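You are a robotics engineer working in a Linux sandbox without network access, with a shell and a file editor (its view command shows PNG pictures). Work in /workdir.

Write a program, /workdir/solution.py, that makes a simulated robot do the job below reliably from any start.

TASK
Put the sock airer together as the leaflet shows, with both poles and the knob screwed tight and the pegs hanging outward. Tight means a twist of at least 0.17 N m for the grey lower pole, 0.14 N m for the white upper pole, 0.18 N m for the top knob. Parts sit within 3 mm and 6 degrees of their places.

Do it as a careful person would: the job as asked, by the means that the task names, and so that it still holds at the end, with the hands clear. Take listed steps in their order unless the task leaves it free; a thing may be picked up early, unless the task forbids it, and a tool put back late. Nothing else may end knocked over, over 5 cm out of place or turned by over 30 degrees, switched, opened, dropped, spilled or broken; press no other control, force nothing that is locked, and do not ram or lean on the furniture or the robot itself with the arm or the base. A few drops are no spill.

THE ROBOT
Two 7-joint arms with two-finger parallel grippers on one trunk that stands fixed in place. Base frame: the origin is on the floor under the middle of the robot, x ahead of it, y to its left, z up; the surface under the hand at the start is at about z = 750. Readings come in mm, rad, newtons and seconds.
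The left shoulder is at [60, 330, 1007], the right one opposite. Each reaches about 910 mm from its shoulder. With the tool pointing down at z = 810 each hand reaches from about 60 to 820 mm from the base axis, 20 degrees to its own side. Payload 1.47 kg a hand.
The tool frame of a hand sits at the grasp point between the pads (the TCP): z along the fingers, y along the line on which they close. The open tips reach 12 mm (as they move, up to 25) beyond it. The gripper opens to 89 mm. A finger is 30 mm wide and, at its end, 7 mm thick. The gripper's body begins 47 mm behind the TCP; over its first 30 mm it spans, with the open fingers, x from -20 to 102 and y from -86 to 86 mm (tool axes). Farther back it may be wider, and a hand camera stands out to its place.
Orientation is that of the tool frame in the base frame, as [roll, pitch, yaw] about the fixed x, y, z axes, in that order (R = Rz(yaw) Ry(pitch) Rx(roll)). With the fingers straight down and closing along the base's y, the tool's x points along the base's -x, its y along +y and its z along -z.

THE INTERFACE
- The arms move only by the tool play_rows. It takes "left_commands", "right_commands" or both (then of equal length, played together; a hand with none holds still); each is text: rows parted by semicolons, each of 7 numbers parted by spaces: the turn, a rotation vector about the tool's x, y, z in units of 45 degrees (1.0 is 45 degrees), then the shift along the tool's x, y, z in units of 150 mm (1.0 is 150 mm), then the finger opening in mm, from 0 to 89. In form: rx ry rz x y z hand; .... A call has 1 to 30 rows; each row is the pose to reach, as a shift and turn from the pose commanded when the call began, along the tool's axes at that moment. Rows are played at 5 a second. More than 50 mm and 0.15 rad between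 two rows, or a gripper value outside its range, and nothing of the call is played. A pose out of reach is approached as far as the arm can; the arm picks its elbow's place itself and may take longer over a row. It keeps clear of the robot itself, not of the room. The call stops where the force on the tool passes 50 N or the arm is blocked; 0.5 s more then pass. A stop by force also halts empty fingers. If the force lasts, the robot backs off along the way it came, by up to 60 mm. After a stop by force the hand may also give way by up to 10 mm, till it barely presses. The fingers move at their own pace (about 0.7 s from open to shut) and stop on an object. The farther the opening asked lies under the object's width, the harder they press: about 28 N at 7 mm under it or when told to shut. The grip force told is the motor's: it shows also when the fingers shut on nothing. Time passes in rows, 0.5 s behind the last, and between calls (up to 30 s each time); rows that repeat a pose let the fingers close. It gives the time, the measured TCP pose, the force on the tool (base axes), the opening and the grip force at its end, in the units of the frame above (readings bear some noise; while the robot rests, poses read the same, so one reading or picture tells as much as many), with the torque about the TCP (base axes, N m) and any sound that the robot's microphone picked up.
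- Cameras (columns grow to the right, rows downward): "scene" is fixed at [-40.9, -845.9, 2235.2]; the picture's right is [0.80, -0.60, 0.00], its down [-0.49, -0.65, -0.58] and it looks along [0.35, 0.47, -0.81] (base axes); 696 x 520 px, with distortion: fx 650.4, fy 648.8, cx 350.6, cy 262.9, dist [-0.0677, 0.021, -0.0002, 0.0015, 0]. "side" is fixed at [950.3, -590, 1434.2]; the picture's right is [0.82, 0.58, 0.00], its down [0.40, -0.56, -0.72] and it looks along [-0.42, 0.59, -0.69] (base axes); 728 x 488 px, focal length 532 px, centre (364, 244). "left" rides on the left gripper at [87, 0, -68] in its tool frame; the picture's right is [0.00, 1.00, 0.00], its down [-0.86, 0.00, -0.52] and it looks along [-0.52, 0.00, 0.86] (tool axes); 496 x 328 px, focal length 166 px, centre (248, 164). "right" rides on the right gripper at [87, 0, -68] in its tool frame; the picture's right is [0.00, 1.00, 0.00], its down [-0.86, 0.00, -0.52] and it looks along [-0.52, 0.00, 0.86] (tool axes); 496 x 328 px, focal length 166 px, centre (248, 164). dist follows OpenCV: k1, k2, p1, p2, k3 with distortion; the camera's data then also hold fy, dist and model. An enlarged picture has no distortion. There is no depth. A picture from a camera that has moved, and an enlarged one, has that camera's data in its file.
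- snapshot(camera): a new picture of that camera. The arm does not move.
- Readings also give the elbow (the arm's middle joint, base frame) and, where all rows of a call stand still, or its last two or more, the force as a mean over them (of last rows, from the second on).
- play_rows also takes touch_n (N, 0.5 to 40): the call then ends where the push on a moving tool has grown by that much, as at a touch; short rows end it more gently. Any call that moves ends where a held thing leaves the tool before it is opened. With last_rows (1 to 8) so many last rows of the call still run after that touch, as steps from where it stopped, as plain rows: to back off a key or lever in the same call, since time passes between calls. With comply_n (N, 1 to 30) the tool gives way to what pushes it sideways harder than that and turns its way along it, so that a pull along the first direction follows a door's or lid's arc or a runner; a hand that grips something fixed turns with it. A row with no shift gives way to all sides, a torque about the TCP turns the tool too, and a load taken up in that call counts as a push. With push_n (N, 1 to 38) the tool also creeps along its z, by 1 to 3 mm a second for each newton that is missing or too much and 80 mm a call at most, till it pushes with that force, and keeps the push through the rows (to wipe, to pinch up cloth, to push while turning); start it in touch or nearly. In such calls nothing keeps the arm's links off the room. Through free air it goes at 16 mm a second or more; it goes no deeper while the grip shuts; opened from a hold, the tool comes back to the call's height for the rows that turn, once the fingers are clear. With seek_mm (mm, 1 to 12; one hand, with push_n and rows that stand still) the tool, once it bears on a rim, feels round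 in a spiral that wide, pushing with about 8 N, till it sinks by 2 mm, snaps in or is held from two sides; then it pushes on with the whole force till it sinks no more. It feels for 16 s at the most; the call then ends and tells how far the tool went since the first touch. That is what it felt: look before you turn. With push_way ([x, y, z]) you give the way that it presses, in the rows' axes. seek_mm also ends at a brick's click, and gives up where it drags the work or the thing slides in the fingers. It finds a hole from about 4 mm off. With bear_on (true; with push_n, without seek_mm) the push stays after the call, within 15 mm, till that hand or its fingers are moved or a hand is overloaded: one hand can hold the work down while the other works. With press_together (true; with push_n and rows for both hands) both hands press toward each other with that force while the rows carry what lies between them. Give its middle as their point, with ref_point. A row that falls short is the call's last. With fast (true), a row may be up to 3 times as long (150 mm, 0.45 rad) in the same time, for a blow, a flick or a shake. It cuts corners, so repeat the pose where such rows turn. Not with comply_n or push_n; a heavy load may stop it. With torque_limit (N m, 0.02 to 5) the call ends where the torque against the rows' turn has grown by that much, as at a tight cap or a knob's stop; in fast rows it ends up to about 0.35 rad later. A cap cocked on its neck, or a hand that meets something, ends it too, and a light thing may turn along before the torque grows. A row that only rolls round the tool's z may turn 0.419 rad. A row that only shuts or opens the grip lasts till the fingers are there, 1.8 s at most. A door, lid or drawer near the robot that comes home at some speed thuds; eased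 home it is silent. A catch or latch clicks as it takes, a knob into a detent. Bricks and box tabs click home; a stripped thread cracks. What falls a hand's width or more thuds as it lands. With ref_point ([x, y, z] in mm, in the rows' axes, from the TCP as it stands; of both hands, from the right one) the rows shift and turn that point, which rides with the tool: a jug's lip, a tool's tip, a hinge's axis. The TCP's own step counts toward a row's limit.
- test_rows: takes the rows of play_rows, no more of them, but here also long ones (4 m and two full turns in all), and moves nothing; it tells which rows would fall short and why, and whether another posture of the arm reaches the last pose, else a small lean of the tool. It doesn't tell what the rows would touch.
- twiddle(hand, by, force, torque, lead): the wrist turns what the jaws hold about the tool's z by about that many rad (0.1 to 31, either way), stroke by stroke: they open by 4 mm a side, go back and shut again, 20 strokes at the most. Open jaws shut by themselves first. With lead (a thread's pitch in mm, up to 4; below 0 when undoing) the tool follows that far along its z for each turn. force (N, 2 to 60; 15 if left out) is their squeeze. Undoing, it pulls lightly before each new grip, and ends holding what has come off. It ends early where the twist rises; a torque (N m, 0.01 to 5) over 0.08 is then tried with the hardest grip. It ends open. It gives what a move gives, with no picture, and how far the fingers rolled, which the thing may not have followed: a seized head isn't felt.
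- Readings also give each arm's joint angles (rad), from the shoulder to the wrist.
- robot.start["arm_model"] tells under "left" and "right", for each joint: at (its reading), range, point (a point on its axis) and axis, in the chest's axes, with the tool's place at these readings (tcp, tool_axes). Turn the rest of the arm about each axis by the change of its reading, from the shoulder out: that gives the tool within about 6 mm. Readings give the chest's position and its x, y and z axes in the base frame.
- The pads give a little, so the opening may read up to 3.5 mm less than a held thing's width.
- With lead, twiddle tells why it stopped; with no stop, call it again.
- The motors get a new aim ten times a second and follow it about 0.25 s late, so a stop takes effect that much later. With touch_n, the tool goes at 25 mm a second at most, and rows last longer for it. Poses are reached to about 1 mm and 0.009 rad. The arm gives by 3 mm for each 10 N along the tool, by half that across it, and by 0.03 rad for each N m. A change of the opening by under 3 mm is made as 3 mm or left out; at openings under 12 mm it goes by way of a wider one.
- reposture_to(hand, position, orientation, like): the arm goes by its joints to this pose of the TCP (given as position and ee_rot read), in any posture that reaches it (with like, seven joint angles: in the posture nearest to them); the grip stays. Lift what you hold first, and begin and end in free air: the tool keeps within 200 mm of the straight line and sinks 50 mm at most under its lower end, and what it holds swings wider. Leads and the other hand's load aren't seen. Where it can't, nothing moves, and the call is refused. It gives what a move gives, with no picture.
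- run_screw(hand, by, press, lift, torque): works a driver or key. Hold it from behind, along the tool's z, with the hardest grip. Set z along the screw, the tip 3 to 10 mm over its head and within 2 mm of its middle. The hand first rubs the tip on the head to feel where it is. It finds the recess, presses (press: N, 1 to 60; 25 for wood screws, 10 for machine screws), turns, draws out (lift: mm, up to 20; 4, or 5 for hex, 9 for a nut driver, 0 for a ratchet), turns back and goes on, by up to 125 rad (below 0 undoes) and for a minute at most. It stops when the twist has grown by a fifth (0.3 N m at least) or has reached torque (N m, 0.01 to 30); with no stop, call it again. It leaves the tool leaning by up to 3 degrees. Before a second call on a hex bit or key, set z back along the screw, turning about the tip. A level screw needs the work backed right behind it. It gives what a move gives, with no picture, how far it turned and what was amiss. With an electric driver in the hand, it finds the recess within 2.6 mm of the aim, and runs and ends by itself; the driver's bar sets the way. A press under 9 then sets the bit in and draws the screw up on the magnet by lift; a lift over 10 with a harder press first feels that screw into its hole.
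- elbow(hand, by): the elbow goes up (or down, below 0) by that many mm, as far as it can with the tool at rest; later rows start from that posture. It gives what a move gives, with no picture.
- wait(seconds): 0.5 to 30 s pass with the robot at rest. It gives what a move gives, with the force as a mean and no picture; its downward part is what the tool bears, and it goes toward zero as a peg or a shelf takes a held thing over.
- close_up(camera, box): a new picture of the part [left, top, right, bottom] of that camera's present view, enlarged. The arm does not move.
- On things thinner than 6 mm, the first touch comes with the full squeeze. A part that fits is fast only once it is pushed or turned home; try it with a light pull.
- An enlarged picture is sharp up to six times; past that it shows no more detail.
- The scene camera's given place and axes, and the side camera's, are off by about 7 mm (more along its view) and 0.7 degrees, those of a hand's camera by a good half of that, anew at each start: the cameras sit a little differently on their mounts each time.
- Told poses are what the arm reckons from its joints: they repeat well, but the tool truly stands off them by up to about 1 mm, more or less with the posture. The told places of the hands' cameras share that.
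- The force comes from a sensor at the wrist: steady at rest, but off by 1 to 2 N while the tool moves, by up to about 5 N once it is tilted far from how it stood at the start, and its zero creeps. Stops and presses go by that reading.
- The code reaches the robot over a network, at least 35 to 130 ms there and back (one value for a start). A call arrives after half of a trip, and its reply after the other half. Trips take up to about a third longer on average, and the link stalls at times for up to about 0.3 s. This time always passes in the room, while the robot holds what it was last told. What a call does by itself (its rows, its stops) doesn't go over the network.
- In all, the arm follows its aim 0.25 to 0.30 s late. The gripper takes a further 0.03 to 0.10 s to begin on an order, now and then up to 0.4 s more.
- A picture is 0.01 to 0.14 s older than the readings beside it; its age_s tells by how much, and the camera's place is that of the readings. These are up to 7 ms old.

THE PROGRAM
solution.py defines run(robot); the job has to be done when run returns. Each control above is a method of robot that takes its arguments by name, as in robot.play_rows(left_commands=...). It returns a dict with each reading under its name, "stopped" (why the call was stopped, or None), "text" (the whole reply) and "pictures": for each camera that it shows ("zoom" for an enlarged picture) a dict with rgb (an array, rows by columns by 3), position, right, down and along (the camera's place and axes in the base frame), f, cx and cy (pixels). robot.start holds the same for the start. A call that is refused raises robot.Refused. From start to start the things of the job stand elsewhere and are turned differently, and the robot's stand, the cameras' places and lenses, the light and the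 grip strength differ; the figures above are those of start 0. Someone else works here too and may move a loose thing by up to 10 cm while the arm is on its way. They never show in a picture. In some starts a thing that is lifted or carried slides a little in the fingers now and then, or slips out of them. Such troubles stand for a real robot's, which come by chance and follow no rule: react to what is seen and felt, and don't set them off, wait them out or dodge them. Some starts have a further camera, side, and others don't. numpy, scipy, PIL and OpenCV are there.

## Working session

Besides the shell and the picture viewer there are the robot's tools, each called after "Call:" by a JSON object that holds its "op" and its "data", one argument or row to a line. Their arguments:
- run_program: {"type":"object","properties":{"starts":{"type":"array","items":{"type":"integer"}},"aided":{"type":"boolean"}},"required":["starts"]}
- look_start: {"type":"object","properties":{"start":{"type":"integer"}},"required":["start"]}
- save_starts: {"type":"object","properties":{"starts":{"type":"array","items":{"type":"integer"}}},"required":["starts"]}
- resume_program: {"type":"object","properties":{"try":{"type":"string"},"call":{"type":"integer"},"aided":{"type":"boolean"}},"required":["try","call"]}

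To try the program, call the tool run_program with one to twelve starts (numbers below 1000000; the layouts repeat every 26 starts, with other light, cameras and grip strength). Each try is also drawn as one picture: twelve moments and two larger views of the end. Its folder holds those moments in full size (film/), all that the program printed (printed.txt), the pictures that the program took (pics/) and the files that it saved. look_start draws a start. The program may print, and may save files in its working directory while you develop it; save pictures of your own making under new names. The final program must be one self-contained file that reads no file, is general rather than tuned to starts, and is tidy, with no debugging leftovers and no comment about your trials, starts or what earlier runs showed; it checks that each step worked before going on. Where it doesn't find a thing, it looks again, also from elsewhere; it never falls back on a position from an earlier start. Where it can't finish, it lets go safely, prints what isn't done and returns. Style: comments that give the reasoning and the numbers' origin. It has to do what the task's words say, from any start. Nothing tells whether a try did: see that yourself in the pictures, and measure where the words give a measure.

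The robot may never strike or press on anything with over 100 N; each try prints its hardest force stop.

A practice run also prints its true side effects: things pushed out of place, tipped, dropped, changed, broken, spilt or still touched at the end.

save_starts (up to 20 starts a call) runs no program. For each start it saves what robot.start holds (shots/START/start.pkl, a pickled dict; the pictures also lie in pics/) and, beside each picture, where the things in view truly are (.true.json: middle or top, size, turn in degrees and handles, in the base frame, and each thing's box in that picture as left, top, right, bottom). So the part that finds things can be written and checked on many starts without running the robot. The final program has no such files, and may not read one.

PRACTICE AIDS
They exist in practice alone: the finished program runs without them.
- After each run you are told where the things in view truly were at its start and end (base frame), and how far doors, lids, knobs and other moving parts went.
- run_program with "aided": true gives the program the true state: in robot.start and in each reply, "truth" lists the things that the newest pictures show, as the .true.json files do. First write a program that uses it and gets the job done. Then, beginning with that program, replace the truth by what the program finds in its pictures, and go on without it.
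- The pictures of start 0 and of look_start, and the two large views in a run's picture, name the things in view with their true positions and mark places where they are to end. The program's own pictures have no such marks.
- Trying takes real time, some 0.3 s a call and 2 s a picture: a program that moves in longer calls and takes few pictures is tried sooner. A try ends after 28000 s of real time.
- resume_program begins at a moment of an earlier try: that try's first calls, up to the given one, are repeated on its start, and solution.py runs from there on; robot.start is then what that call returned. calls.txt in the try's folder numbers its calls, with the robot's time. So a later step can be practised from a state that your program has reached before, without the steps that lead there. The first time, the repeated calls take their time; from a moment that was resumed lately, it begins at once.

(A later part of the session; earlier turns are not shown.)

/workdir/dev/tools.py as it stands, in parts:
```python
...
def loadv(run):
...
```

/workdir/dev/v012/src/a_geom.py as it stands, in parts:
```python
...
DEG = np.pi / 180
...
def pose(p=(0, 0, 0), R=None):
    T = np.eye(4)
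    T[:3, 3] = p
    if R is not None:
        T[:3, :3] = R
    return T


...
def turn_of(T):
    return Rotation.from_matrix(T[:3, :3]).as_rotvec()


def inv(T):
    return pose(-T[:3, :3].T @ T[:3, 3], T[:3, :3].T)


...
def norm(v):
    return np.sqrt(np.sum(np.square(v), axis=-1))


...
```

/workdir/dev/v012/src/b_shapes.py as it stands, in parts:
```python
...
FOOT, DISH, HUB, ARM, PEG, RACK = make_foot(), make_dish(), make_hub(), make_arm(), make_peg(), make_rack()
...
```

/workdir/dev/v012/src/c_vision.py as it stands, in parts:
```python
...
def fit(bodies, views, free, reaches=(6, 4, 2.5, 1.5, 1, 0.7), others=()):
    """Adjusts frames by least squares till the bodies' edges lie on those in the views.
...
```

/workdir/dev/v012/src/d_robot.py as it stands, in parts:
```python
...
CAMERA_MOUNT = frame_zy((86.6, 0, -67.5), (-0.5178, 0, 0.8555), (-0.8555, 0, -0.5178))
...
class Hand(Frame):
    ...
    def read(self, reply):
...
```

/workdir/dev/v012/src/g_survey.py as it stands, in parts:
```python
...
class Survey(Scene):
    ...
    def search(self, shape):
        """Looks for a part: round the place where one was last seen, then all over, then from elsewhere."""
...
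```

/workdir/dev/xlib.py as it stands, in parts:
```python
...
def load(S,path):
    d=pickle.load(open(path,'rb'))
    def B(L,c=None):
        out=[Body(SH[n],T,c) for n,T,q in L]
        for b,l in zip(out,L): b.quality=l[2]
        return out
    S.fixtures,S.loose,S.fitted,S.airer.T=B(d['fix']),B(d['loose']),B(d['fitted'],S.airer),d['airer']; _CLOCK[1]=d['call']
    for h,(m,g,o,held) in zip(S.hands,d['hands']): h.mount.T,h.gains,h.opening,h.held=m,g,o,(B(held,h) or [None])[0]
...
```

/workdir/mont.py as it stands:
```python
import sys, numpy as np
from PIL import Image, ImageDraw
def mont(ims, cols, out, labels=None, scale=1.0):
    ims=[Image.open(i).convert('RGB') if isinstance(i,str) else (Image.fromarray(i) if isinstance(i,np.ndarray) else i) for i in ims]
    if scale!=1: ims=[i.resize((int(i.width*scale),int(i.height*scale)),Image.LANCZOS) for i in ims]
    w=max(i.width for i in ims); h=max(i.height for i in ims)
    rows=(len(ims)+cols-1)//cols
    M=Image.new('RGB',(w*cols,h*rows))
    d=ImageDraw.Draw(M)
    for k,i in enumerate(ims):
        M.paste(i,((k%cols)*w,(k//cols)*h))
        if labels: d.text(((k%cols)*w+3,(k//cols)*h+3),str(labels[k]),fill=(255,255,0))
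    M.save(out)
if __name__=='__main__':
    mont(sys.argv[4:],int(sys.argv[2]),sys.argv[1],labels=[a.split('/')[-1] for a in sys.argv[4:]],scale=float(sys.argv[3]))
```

View /workdir/runs/012_start26/film.png

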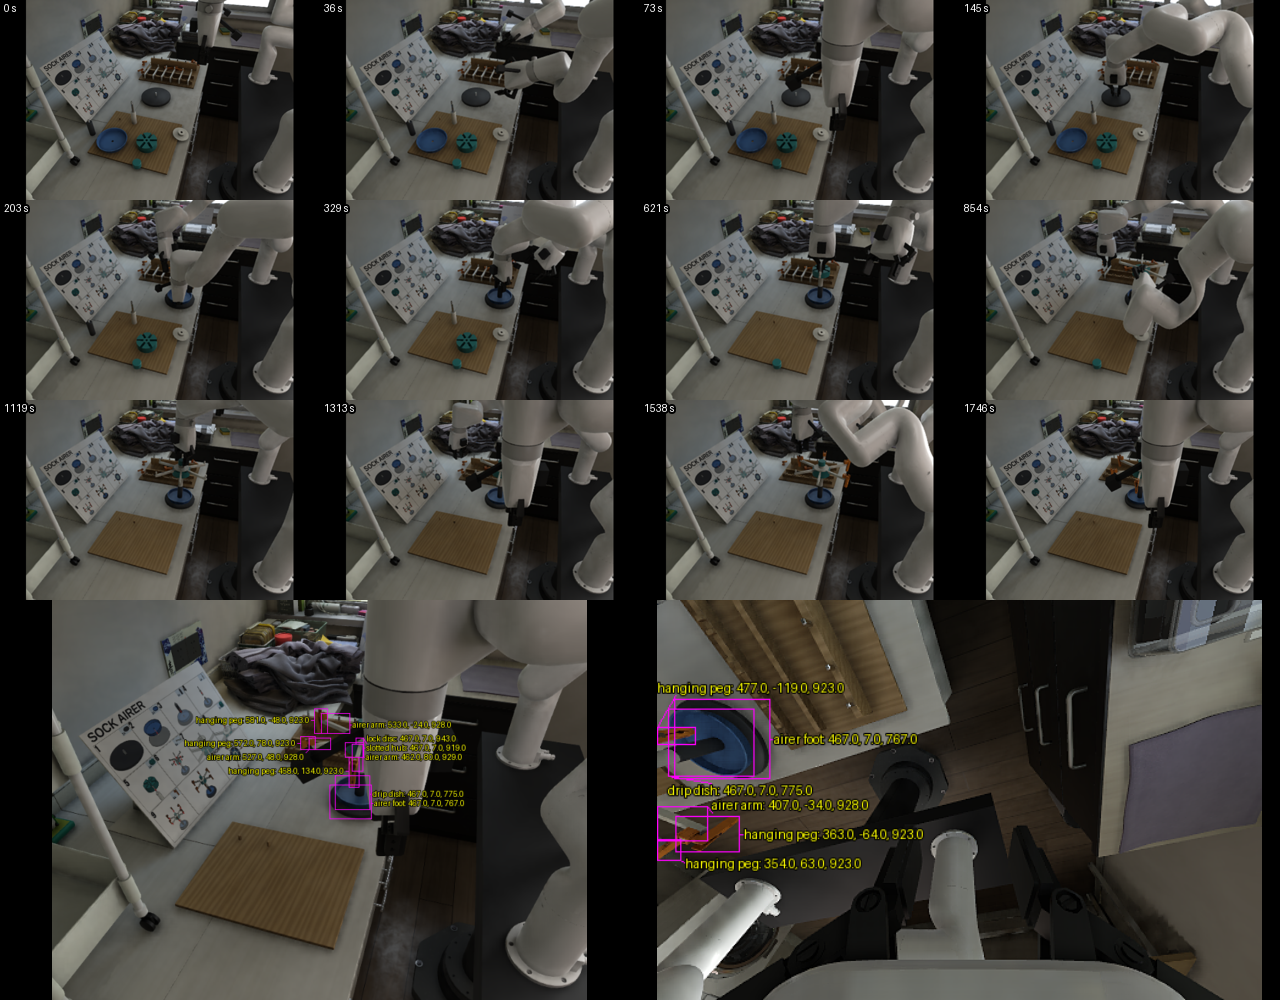

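```bash
cd /workdir && for x in "31 35[0-9] 370" "33 3[45][0-9] 368" "36 4[34][0-9] 452"; do set -- $x; echo == $1; W=200 ./lg 012_start$1 "^.$2 " "^.$3 .*TROUBLE" | grep -v " repo " | sed -E 's/M \[[^]]*\]//' | tail -19 | cut -c1-170; done; echo; for n in 26 27 29 30 32 34 35 37; do ./ev 012_start$n | grep -B2 "INSPECT <arm" | grep -E "proud|INSPECT" | sed -E 's/.*proud \[[^ ]+ [^ ]+ ([^]]+)\] \[[^ ]+ [^ ]+ ([^]]+)\]/(p\1 F\2/; s/.*tilt([0-9.]+) .* q([0-9.]+)> ([0-9]).* z ([0-9.]+).*/t\1 q\2 z\4)/' | tr '\n' ' '; echo; done
```

```text
== 31
353 p96 airer True T([459.64 -99.51 749.45] [-0. -0. -15.8]) 13 [0.38, 0.43, 0.62, 0.72, 0.97, 0.83]
353 p96 lined up 3 0.94 T([-0.3 -0.25 -0.25] [-0. 0.1 -0.1]) base 0.97 T([-0.04 -0.34 0.31] [-0. 0.1 0.]) 749.18
354 p96 . r play {'touch_n': 6.0} [520.9 -116.4 975.7] e [-0.3 0.3 -0.2] F [0. 0.2 -0.3]  w 8.10 27.70
355 p96 . r play {'touch_n': 6.0} [521.5 -117.3 975.5] e [-0.1 -0.1 -0.2] F [0. 0.5 -0.1]  w 8.10 27.80
356 p96 . r play {'touch_n': 6.0} [521.4 -117.3 975.5] e [-0.1 -0.5 -0.3] F [0.1 0.2 -0.1]  w 8.10 27.90
357 p96 . r play {'touch_n': 6.0} [522. -115.9 975.7] e [0.5 0.5 -0.1] F [0. 0. -0.1]  w 8.10 28.20
358 p96 . r play {'touch_n': 3} [521.7 -116.2 969.5] e [0.2 0.2 -0.3] F [0. 0.6 0.]  w 8.10 27.60
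359 p96 . r play {'touch_n': 4} [521.7 -116.1 946.] e [0. 0. 0.] F [-0.3 0.6 0.8]  w 8.10 28.20 stopped in row 14 (right hand): the force on the tool changed by as much a
359 p96 proud [0.31 0.8 -0.54] [-0.3 0.6 0.8]
360 p96 . r play [521.7 -116.1 946.] e [0. 0. 0.] F [-0.3 0.6 0.2]  w 16.00 0.00
361 p96 . r play [521.7 -116.1 946.] e [0. 0. 0.] F [-0.4 0.6 0.]  w 31.90 0.00
362 p96 . r play [522. -116.4 991.7] e [0.2 -0.3 0.7] F [-0.2 0.3 -0.2]  w 31.90 0.00
364 p98 airer True T([460.2 -98.84 749.87] [-0. 0. -15.8]) 13 [0.0, 0.0, 0.0, 0.81, 0.56, 0.68]
364 p98 INSPECT <arm [481.9 -105.3 924.] tilt2.5 yaw-16.5 q0.56> 2 T([0.61 -0.03 -1.08] [-2.5 -0.4 -0.7]) z 174.2 | true [0.7 0.5 -5.7] -17.00 8
370 p100 airer True T([459.9 -99.18 749.87] [-0. 0. -15.7]) 13 [0.74, 0.3, 0.87, 0.79, 0.5, 0.41]
370 p100 INSPECT <arm [480.4 -104.9 922.2] tilt3.5 yaw-16.5 q0.51> 4 T([-0.69 0.41 -2.96] [-2.7 2.1 -0.7]) z 172.3 | true [2. 0.1 -1.6] -17.00 8
370 p100 LOST <arm [480.4 -104.9 922.2] tilt3.5 yaw-16.5 q0.51>
370 p100 TROUBLE the arm is not on the airer
== 33
351 p90 airer True T([514.48 49.35 749.77] [0. -0. -3.2]) 1 [0.69, 0.91, 0.83, 0.79, 0.94, 0.88]
351 p90 lined up 3 0.88 T([-0.36 -0.22 -0.24] [-0.2 0. 0.1]) base 0.96 T([-0.39 -0.45 0.03] [-0. 0.1 0.2]) 749.90
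352 p90 . r play {'touch_n': 6.0} [549.6 103.3 975.6] e [0.2 0.1 -0.] F [0. 0.8 0.4]  w 8.20 28.00
353 p90 . r play {'touch_n': 6.0} [549.6 103.4 975.8] e [0.3 0.5 -0.2] F [0.2 0.6 0.7]  w 8.20 27.70
354 p90 . r play {'touch_n': 6.0} [549.7 102.5 975.8] e [0.5 0. -0.4] F [0.4 0.9 0.1]  w 8.20 27.60
355 p90 . r play {'touch_n': 6.0} [549.3 103.4 976.7] e [0.3 0.4 0.3] F [0.1 0.9 -0.1]  w 8.20 27.60
356 p90 . r play {'touch_n': 3} [549.1 103.4 970.3] e [0.1 0.4 -0.1] F [0.3 0.4 0.]  w 8.20 28.10
357 p90 . r play {'touch_n': 4} [548.9 103.3 946.5] e [-0.1 0.3 2.1] F [1.4 1.6 3.]  w 8.20 27.80
357 p90 proud [-0.59 0.3 -0.5] [1.4 1.6 3.]
358 p90 . r play [549. 103.3 944.5] e [0. 0.3 0.1] F [0.2 0.9 0.3]  w 16.80 0.00
359 p90 . r play [549.2 103.3 944.7] e [0.2 0. 0.2] F [0.5 0.6 0.2]  w 31.60 0.00
360 p90 . r play [549.4 103.1 989.3] e [0.1 -0. -0.2] F [0.3 0.5 0.2]  w 31.60 0.00
362 p92 airer True T([515.27 49.81 750.41] [-0. 0. -1.8]) 13 [0.11, 0.12, 0.35, 0.45, 0.56, 0.72]
362 p92 INSPECT <arm [527.8 69.3 924.5] tilt0.3 yaw58.9 q0.60> 2 T([1.75 -0.49 -0.89] [0.3 0. 0.5]) z 174.1 | true [-0.9 -0.6 -5.9] 59.00 8
368 p94 airer True T([514.99 49.3 750.87] [-0. 0. -1.7]) 13 [0.3, 0.25, 0.27, 0.51, 0.58, 0.54]
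368 p94 INSPECT <arm [526.8 67.9 925.] tilt0.6 yaw58.8 q0.44> 4 T([0.65 -0.45 -0.84] [0.5 -0.1 0.4]) z 174.2 | true [-0. 0.9 -6.5] 59.00 8
368 p94 LOST <arm [526.8 67.9 925.] tilt0.6 yaw58.8 q0.44>
368 p94 TROUBLE the arm is not on the airer
== 36
436 p108 airer True T([419.85 -57.79 749.39] [-0. 0. 2.5]) 13 [0.44, 0.61, 0.65, 0.82, 0.68, 0.6, 0.49, 0.64]
436 p108 lined up 3 0.94 T([0.37 -0.15 -0.47] [-0.2 0.3 -0.2]) base 0.96 T([-0.12 -0.39 0.98] [-2.9 2.3 -2.9]) 749.42
437 p108 . r play {'touch_n': 6.0} [452.9 -111.3 978.7] e [0.2 -0.1 0.5] F [0.6 -0.5 -0.1]  w 8.10 28.20
438 p108 . r play {'touch_n': 6.0} [452.8 -111.1 978.5] e [0.3 0.1 0.5] F [0.5 -0.6 -0.2]  w 8.10 28.30
439 p108 . r play {'touch_n': 6.0} [453. -111.3 977.5] e [0.6 0. -0.4] F [0.5 -0.6 -0.2]  w 8.10 27.90
440 p108 . r play {'touch_n': 6.0} [452.5 -111.9 978.6] e [0.4 -0.6 -0.2] F [0.6 -0.5 -0.3]  w 8.10 27.80
441 p108 . r play {'touch_n': 3} [451.9 -111.4 972.6] e [-0.2 -0.1 -0.2] F [0.6 -0.4 -0.2]  w 8.10 27.70
442 p108 . r play {'touch_n': 4} [452.4 -111.8 949.8] e [0. 0. 0.] F [0.6 -0.9 1.1]  w 8.10 28.60 stopped in row 14 (right hand): the force on the tool changed by as much
442 p108 proud [-0.33 -0.53 0.37] [0.6 -0.9 1.1]
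443 p108 . r play [451.4 -111.4 949.9] e [-1. 0.4 0.1] F [0.5 -0.4 -0.2]  w 15.90 0.10
444 p108 . r play [451.4 -111.4 949.9] e [0. 0. 0.] F [0.5 -0.4 -0.2]  w 31.90 0.00
445 p108 . r play [453.2 -108.7 994.6] e [0.4 0.6 -0.2] F [0.6 -0.3 -0.3]  w 31.90 0.20
447 p110 airer True T([419.49 -57.46 749.38] [-0. 0. 0.6]) 13 [0.0, 0.67, 0.17, 0.7, 0.81, 0.69, 0.56, 0.18]
447 p110 INSPECT <arm [432.2 -77.8 925.8] tilt1.3 yaw-60.4 q0.64> 2 T([2.12 0.9 -0.06] [3. 2.6 1.9]) z 176.4 | true [-1.2 0.8 -1.1] -61.00 5
452 p112 airer True T([419.6 -57.53 749.1] [-0. 0. 0.5]) 13 [0.75, 0.87, 0.87, 0.75, 0.75, 0.63, 0.74, 0.59]
452 p112 INSPECT <arm [432.1 -76.6 925.4] tilt2.7 yaw-60.7 q0.53> 4 T([0.92 1.3 -0.11] [5.4 -0.5 1.6]) z 176.3 | true [-0.6 -0.4 -3.4] -61.00 5
452 p112 LOST <arm [432.1 -76.6 925.4] tilt2.7 yaw-60.7 q0.53>
452 p112 TROUBLE the arm is not on the airer

(p-0.86 F2.5 t3.0 q0.71 z176.4) (p-0.23 F0.6 t3.7 q0.90 z177.1) (p-0.38 F1.2 t3.7 q0.95 z176.9) (p-0.51 F1. t3.8 q0.92 z176.6) (p-0.23 F1.3 t4.1 q0.94 z176.8) (p0.29 F1.1 t3.7 q0.94 z178.5) 
(p0.09 F0.6 t3.8 q0.95 z176.7) (p-0.98 F3. t2.9 q0.46 z174.4) t7.1 q0.96 z176.1) (p-0.91 F1.3 t2.2 q0.67 z175.6) t5.8 q0.90 z176.8) (p-2.28 F2.3 t5.4 q0.62 z175.7) t5.4 q0.96 z177.5) (p-1.81 F2.9 t4.8 q0.61 z176.2) t1.5 q0.60 z175.6) (p0.23 F1. t1.7 q0.63 z175.7) t4.0 q0.95 z176.5) 
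(p-1.08 F3.1 t3.6 q0.93 z176.3) (p-0.71 F3.3 t4.1 q0.91 z176.7) (p-0.85 F1.3 t3.9 q0.92 z176.2) (p-0.34 F0.8 t3.5 q0.92 z176.0) (p-0.9 F1.1 t3.4 q0.97 z176.1) (p-0.42 F1. t0.3 q0.63 z174.6) t3.4 q0.94 z176.2) 
(p-0.6 F3. t2.8 q0.79 z175.1) (p-1.19 F3.4 t0.9 q0.56 z174.1) t6.7 q0.79 z174.9) (p-0.86 F0.9 t2.6 q0.54 z174.8) t5.5 q0.95 z176.6) (p-1.74 F3.1 t4.7 q0.60 z175.0) t4.6 q0.94 z177.0) (p-2.27 F0.6 t3.2 q0.61 z175.7) t2.3 q0.75 z175.8) (p-1.12 F2.8 t1.1 q0.67 z181.7) t3.6 q0.95 z176.3) 
(p-0.47 F1.2 t1.8 q0.64 z175.4) t3.9 q0.89 z176.1) (p-0.72 F1.7 t1.9 q0.63 z175.3) t3.8 q0.76 z177.4) (p-0.48 F2.4 t4.0 q0.93 z176.8) (p-0.75 F1.6 t3.5 q0.89 z176.7) (p-0.95 F2.6 t1.5 q0.63 z175.5) t3.9 q0.78 z176.3) (p-1.47 F3.3 t4.2 q0.93 z175.9) 
(p-0.64 F4. t3.2 q0.83 z175.8) (p-0.7 F3.8 t6.0 q0.90 z175.2) (p-1.02 F2.9 t3.3 q0.59 z176.0) t5.8 q0.91 z176.2) (p-1.78 F2.7 t3.3 q0.59 z175.6) t5.6 q0.92 z176.9) (p-2.47 F2.1 t3.7 q0.64 z175.6) t1.6 q0.64 z175.1) (p-2.12 F0.9 t3.6 q0.66 z173.7) t3.8 q0.85 z177.2) 
(p-0.53 F3.5 t1.4 q0.89 z176.5) (p-0.69 F3. t1.4 q0.53 z175.7) t5.3 q0.86 z176.7) (p-0.74 F0.6 t5.0 q0.93 z176.8) (p-1.44 F0.6 t4.1 q0.72 z185.6) t4.1 q0.90 z177.4) (p-2.06 F2.5 t2.9 q0.75 z187.0) t3.8 q0.97 z177.2) (p-0.98 F3.1 t4.1 q0.83 z177.3) 
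(p-0.25 F0.9 t4.0 q0.93 z176.5) (p-0.58 F0.7 t3.6 q0.94 z176.8) (p-0.37 F0.5 t3.0 q0.32 z180.3) t2.9 q0.57 z172.6) (p-1.88 F2.4 t3.0 q0.56 z176.4) t3.6 q0.94 z176.6) (p-0.32 F0.7 t3.8 q0.95 z176.6) (p-0.03 F0.6 t3.7 q0.95 z176.8) 
```

```bash
cd /workdir && cat runs/012_*/log.txt | grep -oiE "(sound|heard|thud|click|crack)[^;]{0,60}" | sort | uniq -c | sort -rn | head; grep -ciE "thud" runs/012_*/log.txt | tr '\n' ' '; t() { echo "== $1"; ./ev 012_start$1 | grep -B${3:-4} -A${4:-2} "^.$2 .*TROUBLE" | sed -E 's/^\[([0-9]+) [0-9]+ [0-9]+ (p[0-9]+)\]/\1 \2/' | cut -c1-150; }; t 26 523 3 1; t 27 467 3 1; t 27 479 3 1; t 31 131 10 3; t 32 290 3 1; t 36 107 3 2
```

```text
      6 heard: thud
runs/012_start26/log.txt:0 runs/012_start27/log.txt:0 runs/012_start28/log.txt:5 runs/012_start29/log.txt:0 runs/012_start30/log.txt:1 runs/012_start31/log.txt:0 runs/012_start32/log.txt:0 runs/012_start33/log.txt:0 runs/012_start34/log.txt:0 runs/012_start35/log.txt:0 runs/012_start36/log.txt:0 runs/012_start37/log.txt:0 == 26
517 p123 PICK left <knob [527.7 428.4 758.1] tilt0.3 yaw0.0 q0.92> w 30.40 cost 0 True T([527.71 428.53 787.82] [177. 31.2 -0.1]) 54
523 p124 hover 0.53 [-0.23 -0.79 0.12] -0.02
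523 p124 LOST <knob [527.5 427.6 758.2] tilt0.3 yaw-0.0 q0.53>
523 p124 TROUBLE the knob is not where it was
530 p127 found <knob [527.5 427.9 758.2] tilt0.9 yaw0.0 q0.86>
== 27
462 p117 PICK right <arm [714.5 -158.4 770.6] tilt19.3 yaw-104.0 q0.57> w 8 cost 0.30 True T([709.79 -205.33 792.77] [-125.2 -91.2 -2.4]) 32 | true [-
467 p118 hover 0.41 [-0.01 1.63 -0.01] 1.16
467 p118 LOST <arm [713.5 -156.7 770.6] tilt19.2 yaw-102.8 q0.41>
467 p118 TROUBLE the arm is not where it was
473 p121 found <arm [608.9 -147.7 772.5] tilt4.4 yaw-94.8 q0.60> | true [96.6 0.8 2.7] -102.00 0
== 27
473 p121 PICK right <arm [608.9 -147.7 772.5] tilt4.4 yaw-94.8 q0.60> w 8 cost 0 True T([604.14 -188.38 796.35] [129.2 118.9 0.4]) 32 | true [96.6 0.8
479 p122 hover 0.46 [-0.57 0.71 -0.02] -0.97
479 p122 LOST <arm [609. -147.1 772.5] tilt4.4 yaw-95.8 q0.46>
479 p122 TROUBLE the arm is not where it was
486 p125 found <arm [707.1 -155.6 779.2] tilt5.1 yaw-98.7 q0.63> | true [1.3 8.6 0.8] -102.00 0
== 31
91 p38 === SAVED survey
91 p38 DRAW [-195.75 -40. 0.11]
95 p39 airer False T([654.73 -63.24 750.] [-0. 0. -0.]) 0 [0.15]
103 p42 airer True T([684.49 -15.69 749.71] [-0. 0. -0.]) 0 [0.98]
103 p42 DRAW [-155.51 -60. 0.29]
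107 p43 airer True T([684.26 -16.07 749.62] [-0. 0. 0.]) 0 [0.95]
119 p46 airer True T([531.4 -78.77 749.74] [-0. 0. 0.]) 0 [0.96]
119 p46 DRAW [-72.42 -20. 0.26]
122 p47 airer True T([531.33 -78.42 749.83] [-0. 0. 0.]) 0 [0.95]
131 p50 airer True T([459.57 -98.93 749.81] [-0. 0. 0.]) 0 [0.95]
131 p50 TROUBLE the foot does not follow the hand
131 p50 DRAW [-0.59 0. 0.19]
131 p50 === SAVED dish1
131 p50 PICK left <dish [746.7 271.9 757.] tilt7.2 yaw-0.0 q0.88> w 3 cost 0 True T([702.91 231.69 794.03] [-154.1 72.8 0.7]) 27 | true [0.2 0.1 0.] -
== 32
281 p79 PICK right <arm [501.9 -220.8 783.6] tilt2.6 yaw-95.7 q0.65> w 8 cost 0.30 True T([498.68 -257.68 803.02] [124.2 112.9 -20.6]) 32 | true [1.1 
290 p80 hover 0.95 [0.88 7.76 0.07] 0.67
290 p80 LOST <arm [502.4 -213. 783.7] tilt2.5 yaw-95.0 q0.95>
290 p80 TROUBLE the arm is not where it was
290 p80 PICK right <arm [599.2 -222.9 778.1] tilt2.8 yaw-90.3 q0.64> w 8 cost 0 True T([598.07 -264.2 801.15] [125.6 125. 0.7]) 32 | true [1.2 2.2 -1.
== 36
98 p38 PICK left <dish [592.7 319.8 759.] tilt1.0 yaw0.0 q0.75> w 3 cost 0 True T([603.66 258.66 791.19] [-166.4 -14.5 2.1]) 27 | true [0.3 -0. -1.] 9
103 p39 hover 0.89 [2.35 -0.35 -1.1] 1.61
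107 p39 LOST <dish [593.5 319.2 758.] tilt0.9 yaw1.6 q0.89>
107 p39 TROUBLE the fingers met something at the dish
114 p42 found <dish [577.9 281.5 758.1] tilt0.1 yaw0.0 q0.73> | true [0.1 0.5 -0.1] 91.00 0
114 p42 PICK left <dish [577.9 281.5 758.1] tilt0.1 yaw0.0 q0.73> w 3 cost 0 True T([546.54 335.73 789.44] [160.9 43.1 5.3]) 27 | true [0.1 0.5 -0.1] 
```

```bash
cd /workdir && for n in 26 27 28 29 30 31 32 33 34 35 36 37; do echo -n "$n: "; ./ev 012_start$n . 'SAVED survey' | grep "found <arm" | sed -E 's/.*tilt([0-9.]+).* q([0-9.]+)>.*/t\1 q\2/' | tr '\n' ' '; echo -n " | hov "; ./ev 012_start$n | grep -A1 "PICK.*<arm" | grep hover | head -6| awk '{printf "%s ", $6}'; echo -n "| pegs "; ./ev 012_start$n . 'SAVED survey' | grep "found <peg" | sed -E 's/.* q([0-9.]+)>.*/\1/' | tr '\n' ' '; echo; done; ./sv 012_start27 117:117 118:121 119:121 120:121 121:121 122:125
```

```text
26: t0.3 q0.96 t1.0 q0.94 t0.6 q0.93 t1.3 q0.89 t0.8 q0.86 t2.7 q0.70  | hov 0.93 0.96 0.88 0.95 0.96 0.94 | pegs 0.88 0.84 0.81 0.79 0.76 0.76 0.73 
27: t0.7 q0.95 t2.3 q0.95 t0.1 q0.95 t0.1 q0.93 t0.1 q0.86 t19.3 q0.57 t4.4 q0.60 t5.1 q0.63  | hov 0.94 0.94 0.95 0.94 0.94 0.41 | pegs 0.89 0.87 0.86 0.85 0.84 0.80 
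28: t0.7 q0.97 t0.7 q0.97 t0.5 q0.96 t1.6 q0.95 t1.4 q0.95 t0.3 q0.84 t7.9 q0.61  | hov 0.96 0.89 0.96 0.96 0.96 0.96 | pegs 0.93 0.89 0.89 0.88 0.81 0.80 
29: t0.2 q0.96 t1.6 q0.94 t0.1 q0.93 t0.2 q0.91 t0.7 q0.88 t0.4 q0.78  | hov 0.95 0.95 0.95 0.94 0.95 0.95 | pegs 0.88 0.85 0.85 0.81 0.80 0.76 
30: t0.9 q0.95 t0.9 q0.95 t1.0 q0.94 t0.1 q0.93 t1.7 q0.92 t0.9 q0.74  | hov 0.96 0.94 0.95 0.94 0.95 0.95 | pegs 0.90 0.87 0.85 0.85 0.81 0.77 0.82 0.63 0.85 
31: t0.8 q0.97 t0.3 q0.94 t0.7 q0.92 t1.1 q0.89 t0.9 q0.87 t0.2 q0.77  | hov 0.92 0.96 0.97 | pegs 0.90 0.86 0.81 0.79 0.76 0.69 
32: t1.3 q0.67 t2.6 q0.65 t2.8 q0.64 t2.3 q0.62 t8.2 q0.61 t0.5 q0.82 t0.9 q0.79  | hov 0.95 0.89 0.85 0.67 0.92 0.95 | pegs 0.83 0.78 0.66 0.60 0.56 0.55 0.80 0.85 0.92 
33: t0.7 q0.96 t0.4 q0.96 t0.9 q0.95 t0.5 q0.94 t0.6 q0.94 t0.8 q0.77  | hov 0.97 0.96 0.96 0.96 | pegs 0.92 0.86 0.85 0.84 0.80 0.56 
34: t0.7 q0.98 t0.4 q0.96 t0.5 q0.96 t0.9 q0.96 t1.1 q0.95 t0.3 q0.85  | hov 0.91 0.93 0.95 0.92 0.95 0.93 | pegs 0.88 0.88 0.87 0.85 0.85 0.81 0.80 
35: t1.8 q0.94 t0.7 q0.94 t0.5 q0.93 t0.6 q0.89 t1.1 q0.88 t0.2 q0.71  | hov 0.96 0.96 0.96 0.95 0.96 0.96 | pegs 0.84 0.82 0.79 0.78 0.71 0.61 0.78 0.56 0.90 0.81 
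36: t0.7 q0.97 t0.6 q0.97 t0.2 q0.96 t0.6 q0.95 t1.1 q0.89 t0.6 q0.81  | hov 0.93 0.96 0.96 0.96 0.97 | pegs 0.82 0.80 0.79 0.79 0.71 0.60 
37: t1.2 q0.97 t0.3 q0.97 t0.4 q0.97 t0.9 q0.96 t1.0 q0.91 t0.5 q0.79  | hov 0.96 0.96 0.92 0.96 0.96 0.96 | pegs 0.89 0.85 0.84 0.83 0.81 0.77 0.84 
```

View /workdir/pics/a.png

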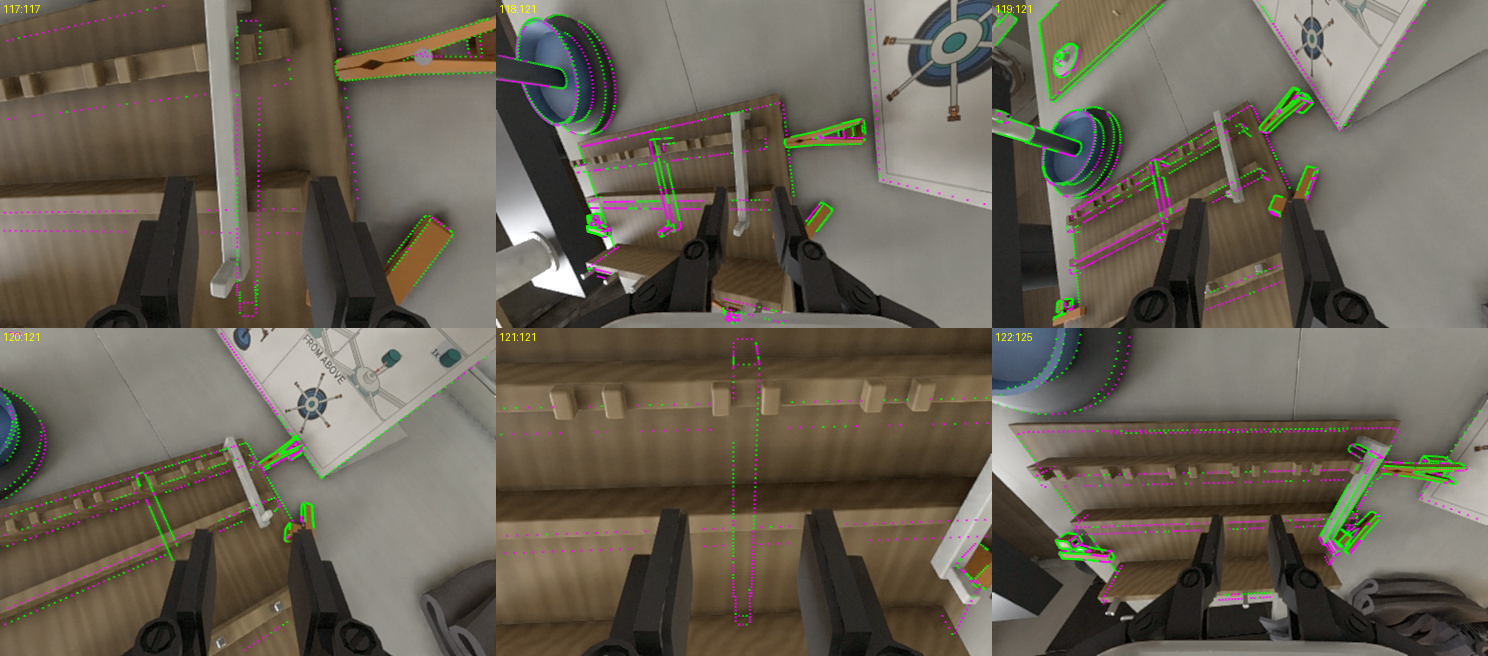

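```bash
cd /workdir && W=330 ./ev 012_start32 . 'SAVED survey' | cut -c1-330 | grep -E "calib|<rack|found <(arm|peg)" | sed -E 's/<leaflet[^>]*>//; s/<trolley.*//' | cut -c1-230; ./sv 012_start32 29:42 30:42 32:42 33:42 35:42 36:42
```

```text
[12 16 4 p4] <foot [710. -51.6 749.6] tilt0.0 yaw0.0 q0.87>  <board [626.3 202.5 748.9] tilt0.0 yaw0.3 q0.96> <rack [623.6 -273.3 750.8] tilt0.0 yaw-0.4 q0.82> 
[63 74 6 p22] calibrated 16 <foot [709.6 -50.5 750.] tilt0.0 yaw-0.0 q0.96> [0.83, 0.78, 0.78, 0.81, 0.78, 0.78] T([-1.9 0.04 -2.01] [-0.1 0. 0.3]) T([2.21 -2.65 1.35] [-0.2 -0.2 0.])
[96 113 24 p40] found <arm [746.2 -223.4 784.2] tilt1.3 yaw-89.3 q0.67> | true [3.2 3. -5.6] -90.00 0
[96 113 24 p40] found <arm [501.9 -220.8 783.6] tilt2.6 yaw-95.7 q0.65> | true [1.1 7.1 -4.] -95.00 0
[96 113 24 p40] found <arm [599.2 -222.9 778.1] tilt2.8 yaw-90.3 q0.64> | true [1.2 2.2 -1.9] -90.00 0
[96 113 24 p40] found <arm [649.5 -223.5 777.7] tilt2.3 yaw-90.0 q0.62> | true [0.6 3. -0.2] -90.00 0
[96 113 24 p40] found <arm [700. -219.7 781.5] tilt8.2 yaw-90.2 q0.61> | true [0.7 3.2 -4.] -90.00 0
[96 113 39 p40] found <peg [436.1 -394.1 761.1] tilt79.9 yaw44.8 q0.83> | true [0.4 1.3 -2.5] 45.00 80
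[96 113 39 p40] found <peg [485.3 -345.1 765.5] tilt84.7 yaw17.3 q0.78> | true [0.9 -0.1 -0.6] 18.00 86
[96 113 39 p40] found <peg [583.8 -438.2 766.8] tilt56.1 yaw-56.5 q0.66> | true [1.6 1. -3.7] -57.00 56
[96 113 39 p40] found <peg [733.7 -348.1 765.3] tilt86.0 yaw162.1 q0.60> | true [0.2 -0.2 -0.4] 162.00 86
[96 113 39 p40] found <peg [789.6 -375.4 770.5] tilt83.0 yaw-16.1 q0.56> | true [3. 1.8 -4.8] -11.00 86
[96 113 39 p40] found <peg [658. -468.1 760.3] tilt66.9 yaw-15.9 q0.55> | true [2.4 -0.1 -4.8] -10.00 66
[450 831 76 p115] found <arm [501.9 -214.7 780.3] tilt0.5 yaw-94.7 q0.82> | true [0.2 1. -2.6] -95.00 0
[450 831 76 p115] found <arm [550. -220.7 780.1] tilt0.9 yaw-89.9 q0.79> | true [0. 0.2 -2.5] -90.00 0
[888 1592 142 p203] found <peg [791.2 -374.8 764.1] tilt83.2 yaw-11.0 q0.80> | true [0.6 0.7 -0.8] -11.00 86
[902 1615 144 p206] found <peg [792.9 -376.1 762.7] tilt85.1 yaw-9.4 q0.85> | true [0.1 1.8 0.2] -9.00 86
[919 1643 148 p210] found <peg [799.4 -360.7 757.6] tilt84.9 yaw-1.4 q0.92> | true [0.6 1.2 -0.6] -1.00 86
```

View /workdir/pics/a.png

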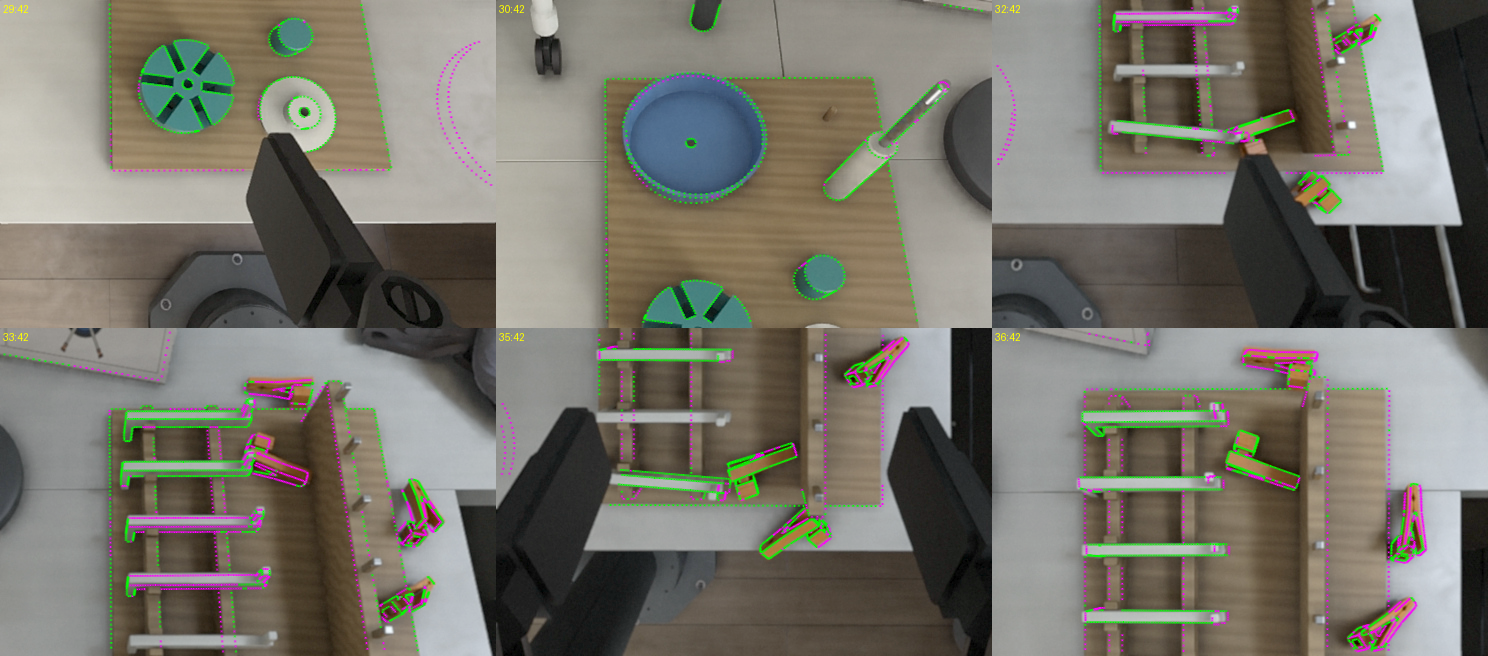

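```bash
cd /workdir && cat > /tmp/t1.py <<'EOF'
exec(open('/workdir/dev/tools.py').read())
V=loadv('012_start32'); vs=[V[i]() for i in range(31,40)]
for v in vs: print(np.array(v.d['pic']['position']), np.round(v.d['pic']['along'],4), v.d['pic'].get('age_s'), v.station.T[:3,3].round(1), round(v.f))
st=V[42]().state; B=[b for b in st if b.shape in (ARM,PEG)]; rack=[b for b in st if b.shape is RACK]
tiles=[v for v in vs if v.f>200]; T0={v.station:v.station.T for v in vs}; M0=vs[0].mount.T; B0=[b.T for b in B]
for mode in ('mount','stations'):
    for s in T0: s.T=T0[s]
    vs[0].mount.T=M0
    for b,T in zip(B,B0): b.T=T
    free={b:(.15,5) for b in B}|({vs[0].mount:(.005,2)} if mode=='mount' else {s:(.005,2) for s in T0})
    for _ in range(2): fit(B,tiles,free,(8,6,4,3,2,1.5,1,.7),rack)
    print(mode,[round(b.quality,2) for b in B]); D=inv(M0)@vs[0].mount.T; print(D[:3,3].round(2),(turn_of(D)/DEG).round(2))
    for s in T0: D=inv(T0[s])@s.T; print(' ',D[:3,3].round(2),(turn_of(D)/DEG).round(2))
EOF
python /tmp/t1.py; W=200 ./lg 012_start32 '^.80 ' '^.93 ' | grep " \. " | cut -c1-170
```

```text
[ 470.4 -193.7 1100.4] [ 0.24 -0.   -0.97] 0.05 [ 457.1 -194.   991.3] 166
[ 470.6 -193.8 1100.4] [ 0.24 -0.   -0.97] 0.03 [ 457.1 -194.   991.3] 371
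[ 470.6 -194.  1100.3] [ 0.24 -0.   -0.97] 0.033 [ 457.1 -194.   991.3] 427
[ 621.  -344.9 1080.3] [-0.  0. -1.] 0.03 [ 581.6 -344.3  977.8] 166
[ 621.  -345.1 1079.9] [-0.  0. -1.] 0.043 [ 581.6 -344.3  977.8] 363
[ 620.9 -345.1 1080. ] [-0.  0. -1.] 0.046 [ 581.6 -344.3  977.8] 389
[ 450.6 -464.2 1099.5] [ 0.24  0.   -0.97] 0.039 [ 437.2 -463.8  990.5] 166
[ 450.7 -464.2 1099.5] [ 0.24  0.   -0.97] 0.019 [ 437.2 -463.8  990.5] 384
[ 450.7 -464.2 1099.5] [ 0.24  0.   -0.97] 0.045 [ 437.2 -463.8  990.5] 431
mount [np.float64(0.88), np.float64(0.93), np.float64(0.88), np.float64(0.88), np.float64(0.84), np.float64(0.83), np.float64(0.8), np.float64(0.75), np.float64(0.75), np.float64(0.83), np.float64(0.71)]
[2.81 1.4  4.41] [ 0.19 -0.55  0.27]
  [0. 0. 0.] [-0.  0.  0.]
  [0. 0. 0.] [ 0. -0.  0.]
  [0. 0. 0.] [-0.  0.  0.]
stations [np.float64(0.93), np.float64(0.96), np.float64(0.9), np.float64(0.91), np.float64(0.88), np.float64(0.86), np.float64(0.79), np.float64(0.76), np.float64(0.79), np.float64(0.91), np.float64(0.79)]
[0. 0. 0.] [0. 0. 0.]
  [-0.26 -0.6  -0.98] [ 0.23 -0.08 -0.04]
  [ 0.    0.28 -0.49] [-0.21  0.17 -0.01]
  [ 0.97  1.14 -1.25] [-0.09  0.    0.14]
81 p31 . r repo [382.8 -447.4 1061.2] e [-0.3 0.1 -0.1] F [0.4 -0.6 -0.2] M [0.07 0.06 -0.01] w 88.50 0.10
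82 p31 . r repo [450.9 -371.8 1035.8] e [0.3 -0. 0.5] F [1. -1. 0.2] M [0.13 0.13 0.02] w 88.50 0.00
83 p31 . r repo [457. -194.2 991.2] e [0.2 0.2 0.2] F [1. -1.2 0.4] M [0.11 0.14 0.14] w 88.50 0.00
87 p34 . r repo [498.8 -257.7 1004.3] e [-0.3 -0.2 0.] F [0.7 -1.1 0.2] M [0.14 0.12 0.09] w 88.50 0.00
88 p34 . r repo [581.3 -344.1 977.9] e [0.5 0.3 0.5] F [0.5 -1. 0.9] M [0.11 0.12 0.08] w 88.50 0.10
92 p37 . r repo [511.9 -413. 993.5] e [0.6 0.1 0.2] F [0.6 -1. 0.8] M [0.11 0.15 0.1] w 88.50 0.10
93 p37 . r repo [436.8 -463.7 990.5] e [-0. 0.7 -0.5] F [0.4 -1.5 0.7] M [0.14 0.11 0.16] w 88.50 0.00
```

```bash
cd /workdir && cat > /tmp/t2.py <<'EOF'
exec(open('/workdir/dev/tools.py').read())
def P(d):
    p=d['pic']; return pose(p['position'],Rotation.from_matrix(np.column_stack([p[k] for k in ('right','down','along')])).as_matrix())@inv(CAMERA_MOUNT)
def raw(run):
    with open(f'/workdir/runs/{run}/views.pkl','rb') as f:
        while True:
            try: yield pickle.load(f)
            except Exception: return
D=list(raw('012_start32'))
for d in D[31:40]:
    E=inv(d['station'])@P(d); print(E[:3,3].round(2),(turn_of(E)/DEG).round(2), list(d['pic']['right']))
for n in range(26,38):
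    D=list(raw(f'012_start{n}')); first=[]; later=[]; seen=None
    last={}
    for d in D:
        E=inv(d['station'])@P(d); k=(d['sid'],tuple(d['station'][:3,3].round(-1)))
        (later if last.get(d['side'])==k else first).append((norm(E[:3,3]),norm(turn_of(E))/DEG)); last[d['side']]=k
    print(n,'first',np.percentile(first,(50,95),axis=0).round(2).T.tolist(),'later',np.percentile(later,(50,95),axis=0).round(2).T.tolist())
EOF
python /tmp/t2.py
```

```text
[ 0.15 -0.16  0.02] [ 0.01  0.05 -0.04] [np.float64(-0.0018), np.float64(-1.0), np.float64(0.0019)]
[ 0.28 -0.09  0.14] [ 0.04  0.03 -0.04] [np.float64(-0.0015), np.float64(-1.0), np.float64(0.0016)]
[0.2  0.09 0.2 ] [ 0.04  0.03 -0.03] [np.float64(-0.0015), np.float64(-1.0), np.float64(0.0014)]
[0.19 0.2  0.23] [-0.    0.04 -0.02] [np.float64(-0.001), np.float64(-1.0), np.float64(-0.0035)]
[-0.03  0.42  0.54] [-0.03  0.02 -0.01] [np.float64(-0.0014), np.float64(-1.0), np.float64(-0.0032)]
[-0.05  0.43  0.43] [-0.05  0.04 -0.  ] [np.float64(-0.0017), np.float64(-1.0), np.float64(-0.003)]
[0.25 0.08 0.27] [-0.02  0.01 -0.03] [np.float64(0.0029), np.float64(-1.0), np.float64(-0.0034)]
[0.28 0.09 0.28] [-0.03 -0.02 -0.03] [np.float64(0.0028), np.float64(-1.0), np.float64(-0.0034)]
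[0.27 0.1  0.28] [-0.03 -0.03 -0.03] [np.float64(0.0027), np.float64(-1.0), np.float64(-0.0033)]
26 first [[0.27, 0.43], [0.04, 0.08]] later [[0.33, 0.79], [0.05, 0.09]]
27 first [[0.32, 0.49], [0.07, 0.1]] later [[0.38, 0.64], [0.08, 0.13]]
28 first [[0.43, 2.33], [0.06, 0.09]] later [[0.45, 2.52], [0.07, 0.13]]
29 first [[0.33, 0.5], [0.05, 0.09]] later [[0.46, 0.85], [0.06, 0.13]]
30 first [[0.3, 0.52], [0.05, 0.1]] later [[0.37, 0.81], [0.07, 0.13]]
31 first [[0.27, 0.47], [0.05, 0.09]] later [[0.3, 0.5], [0.07, 0.13]]
32 first [[0.29, 0.51], [0.05, 0.09]] later [[0.35, 0.86], [0.05, 0.09]]
33 first [[0.4, 0.55], [0.04, 0.07]] later [[0.45, 1.5], [0.05, 0.11]]
34 first [[0.38, 0.7], [0.06, 0.09]] later [[0.47, 0.85], [0.06, 0.1]]
35 first [[0.42, 0.62], [0.07, 0.11]] later [[0.57, 1.05], [0.08, 0.14]]
36 first [[0.29, 0.53], [0.06, 0.11]] later [[0.36, 0.89], [0.09, 0.21]]
37 first [[0.31, 0.48], [0.05, 0.08]] later [[0.29, 0.51], [0.05, 0.11]]
```

```bash
cd /workdir && cat >> /tmp/t2.py <<'EOF'
for n in (28,33):
    for i,d in enumerate(raw(f'012_start{n}')):
        E=inv(d['station'])@P(d)
        if norm(E[:3,3])>1.2: print(n,i,d['call'],d['side'],E[:3,3].round(1),end='; ')
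EOF
python /tmp/t2.py | tail -1 | cut -c1-900; echo; cat > /tmp/t3.py <<'EOF'
import re,numpy as np
for n in range(26,38):
    L=open(f'/workdir/runs/012_start{n}/log.txt').read().split('SAVED survey')[0]
    out=[]
    for k in ('arm','peg','(dish|hub|lock disc)'):
        e=np.array([[float(x) for x in m[-1].split()] for m in re.findall(r'found <(%s).*true \[([^]]*)\]'%k,L)]); out.append(np.median(e,0).round(1))
    print(n,re.search(r'calibrated (\d+)',L)[1],*out)
EOF
python /tmp/t3.py; W=170 ./lg 012_start32 '^.12 ' '^.63 ' | grep " \. r" | cut -c1-60 | awk '{a[$2]=$0} END{for(k in a) print a[k]}' | sort -n
```

```text
28 0 8 left [-1.4 -0.1  1.7]; 28 1 9 left [-1.4 -0.3  1.9]; 28 4 17 left [-1.3  0.   1.9]; 28 5 18 left [-1.5  0.   1.9]; 28 6 21 left [-1.2  0.1  2.1]; 28 7 23 left [-1.2  0.   2.2]; 28 8 25 left [-1.2  0.   2.2]; 28 9 26 left [-1.2  0.   2.2]; 28 22 64 left [-1.  -0.   1.9]; 28 23 65 left [-1.  -0.2  2. ]; 28 24 66 left [-0.9 -0.3  2.1]; 28 25 68 left [-1.1 -0.   1.9]; 28 26 69 left [-1.1 -0.1  2. ]; 28 27 70 left [-1.1 -0.1  1.9]; 28 28 73 left [-1.2 -0.   1.8]; 28 29 74 left [-1.2 -0.   1.9]; 28 30 75 left [-1.2 -0.   1.9]; 28 44 110 left [-1.  -0.1  2.2]; 28 45 116 left [-0.9 -0.   2. ]; 28 46 122 left [-1.  -0.1  2. ]; 28 49 138 left [-0.7 -0.3  1.8]; 28 51 147 left [-1.1 -0.1  1.9]; 28 52 153 left [-1.1 -0.2  2.1]; 28 53 160 left [-1.  -0.   1.9]; 28 56 179 left [-1.1 -0.1  2. ]; 28 58 186 left [-1.5  0.1  1.8]; 28 59 195 left [-1.3  0.1  1.8]; 28 61 206 left [-1.3  0.2  1.8]; 28 

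26 14 [-1.   0.4 -0.6] [-0.4  0.4 -0.6] [-0.6 -0.6 -0.3]
27 14 [-0.6  0.2 -0.8] [-0.6 -0.4 -0.4] [-0.7  0.2 -0.5]
28 16 [ 0.3 -0.1 -0.9] [-0.2 -0.2 -0.3] [-0.7 -0.2 -0.6]
29 14 [ 1.2  0.5 -1.2] [ 0.4 -0.1 -0.2] [ 0.6  0.6 -0.4]
30 10 [ 1.  -0.6 -0.9] [ 0.7 -0.4 -0.5] [ 0.8 -0.5 -0.4]
31 14 [ 0.2  1.2 -0.8] [ 1.   0.6 -0.4] [ 0.2  0.1 -0.1]
32 16 [ 1.1  3.  -4. ] [ 1.2  0.4 -3.1] [-0.2  0.7 -0.5]
33 18 [ 1.   0.7 -0.8] [ 1.2  0.8 -0.6] [ 0.1  1.4 -1. ]
34 14 [ 0.1  0.6 -0.6] [0.8 1.  0. ] [-0.5  0.3 -0.5]
35 16 [ 0.2 -1.2 -0.6] [-0.2 -1.2 -0.6] [-0.7 -0.7 -0.3]
36 10 [-0.2  0.4 -1. ] [ 0.2  0.6 -0.2] [-0.4 -0.4 -0.2]
37 12 [ 0.4  0.4 -0.3] [ 0.4  0.4 -0.4] [ 0.4  0.3 -0.3]
14 p4 . r repo [349.9 -439.6 1079.9] e [-0.1 0.4 -0.1] F [-0
41 p12 . r repo [528.4 -51.8 922.3] e [0. -0.2 0.] F [1.5 -1
48 p14 . r repo [662.7 -82. 921.3] e [-0.1 -0.5 0.3] F [0.7 
52 p16 . r repo [576.1 -150.1 939.1] e [0.1 -0.5 0.3] F [0.4
57 p18 . r repo [500.6 -52. 953.] e [-0.2 -0.4 -0.5] F [0.8 
59 p19 . r play [500.8 -52.1 953.4] e [-0. -0.5 -0.1] F [0.8
61 p20 . r play [500.8 -52.1 953.4] e [-0. -0.5 -0.1] F [0.8
```

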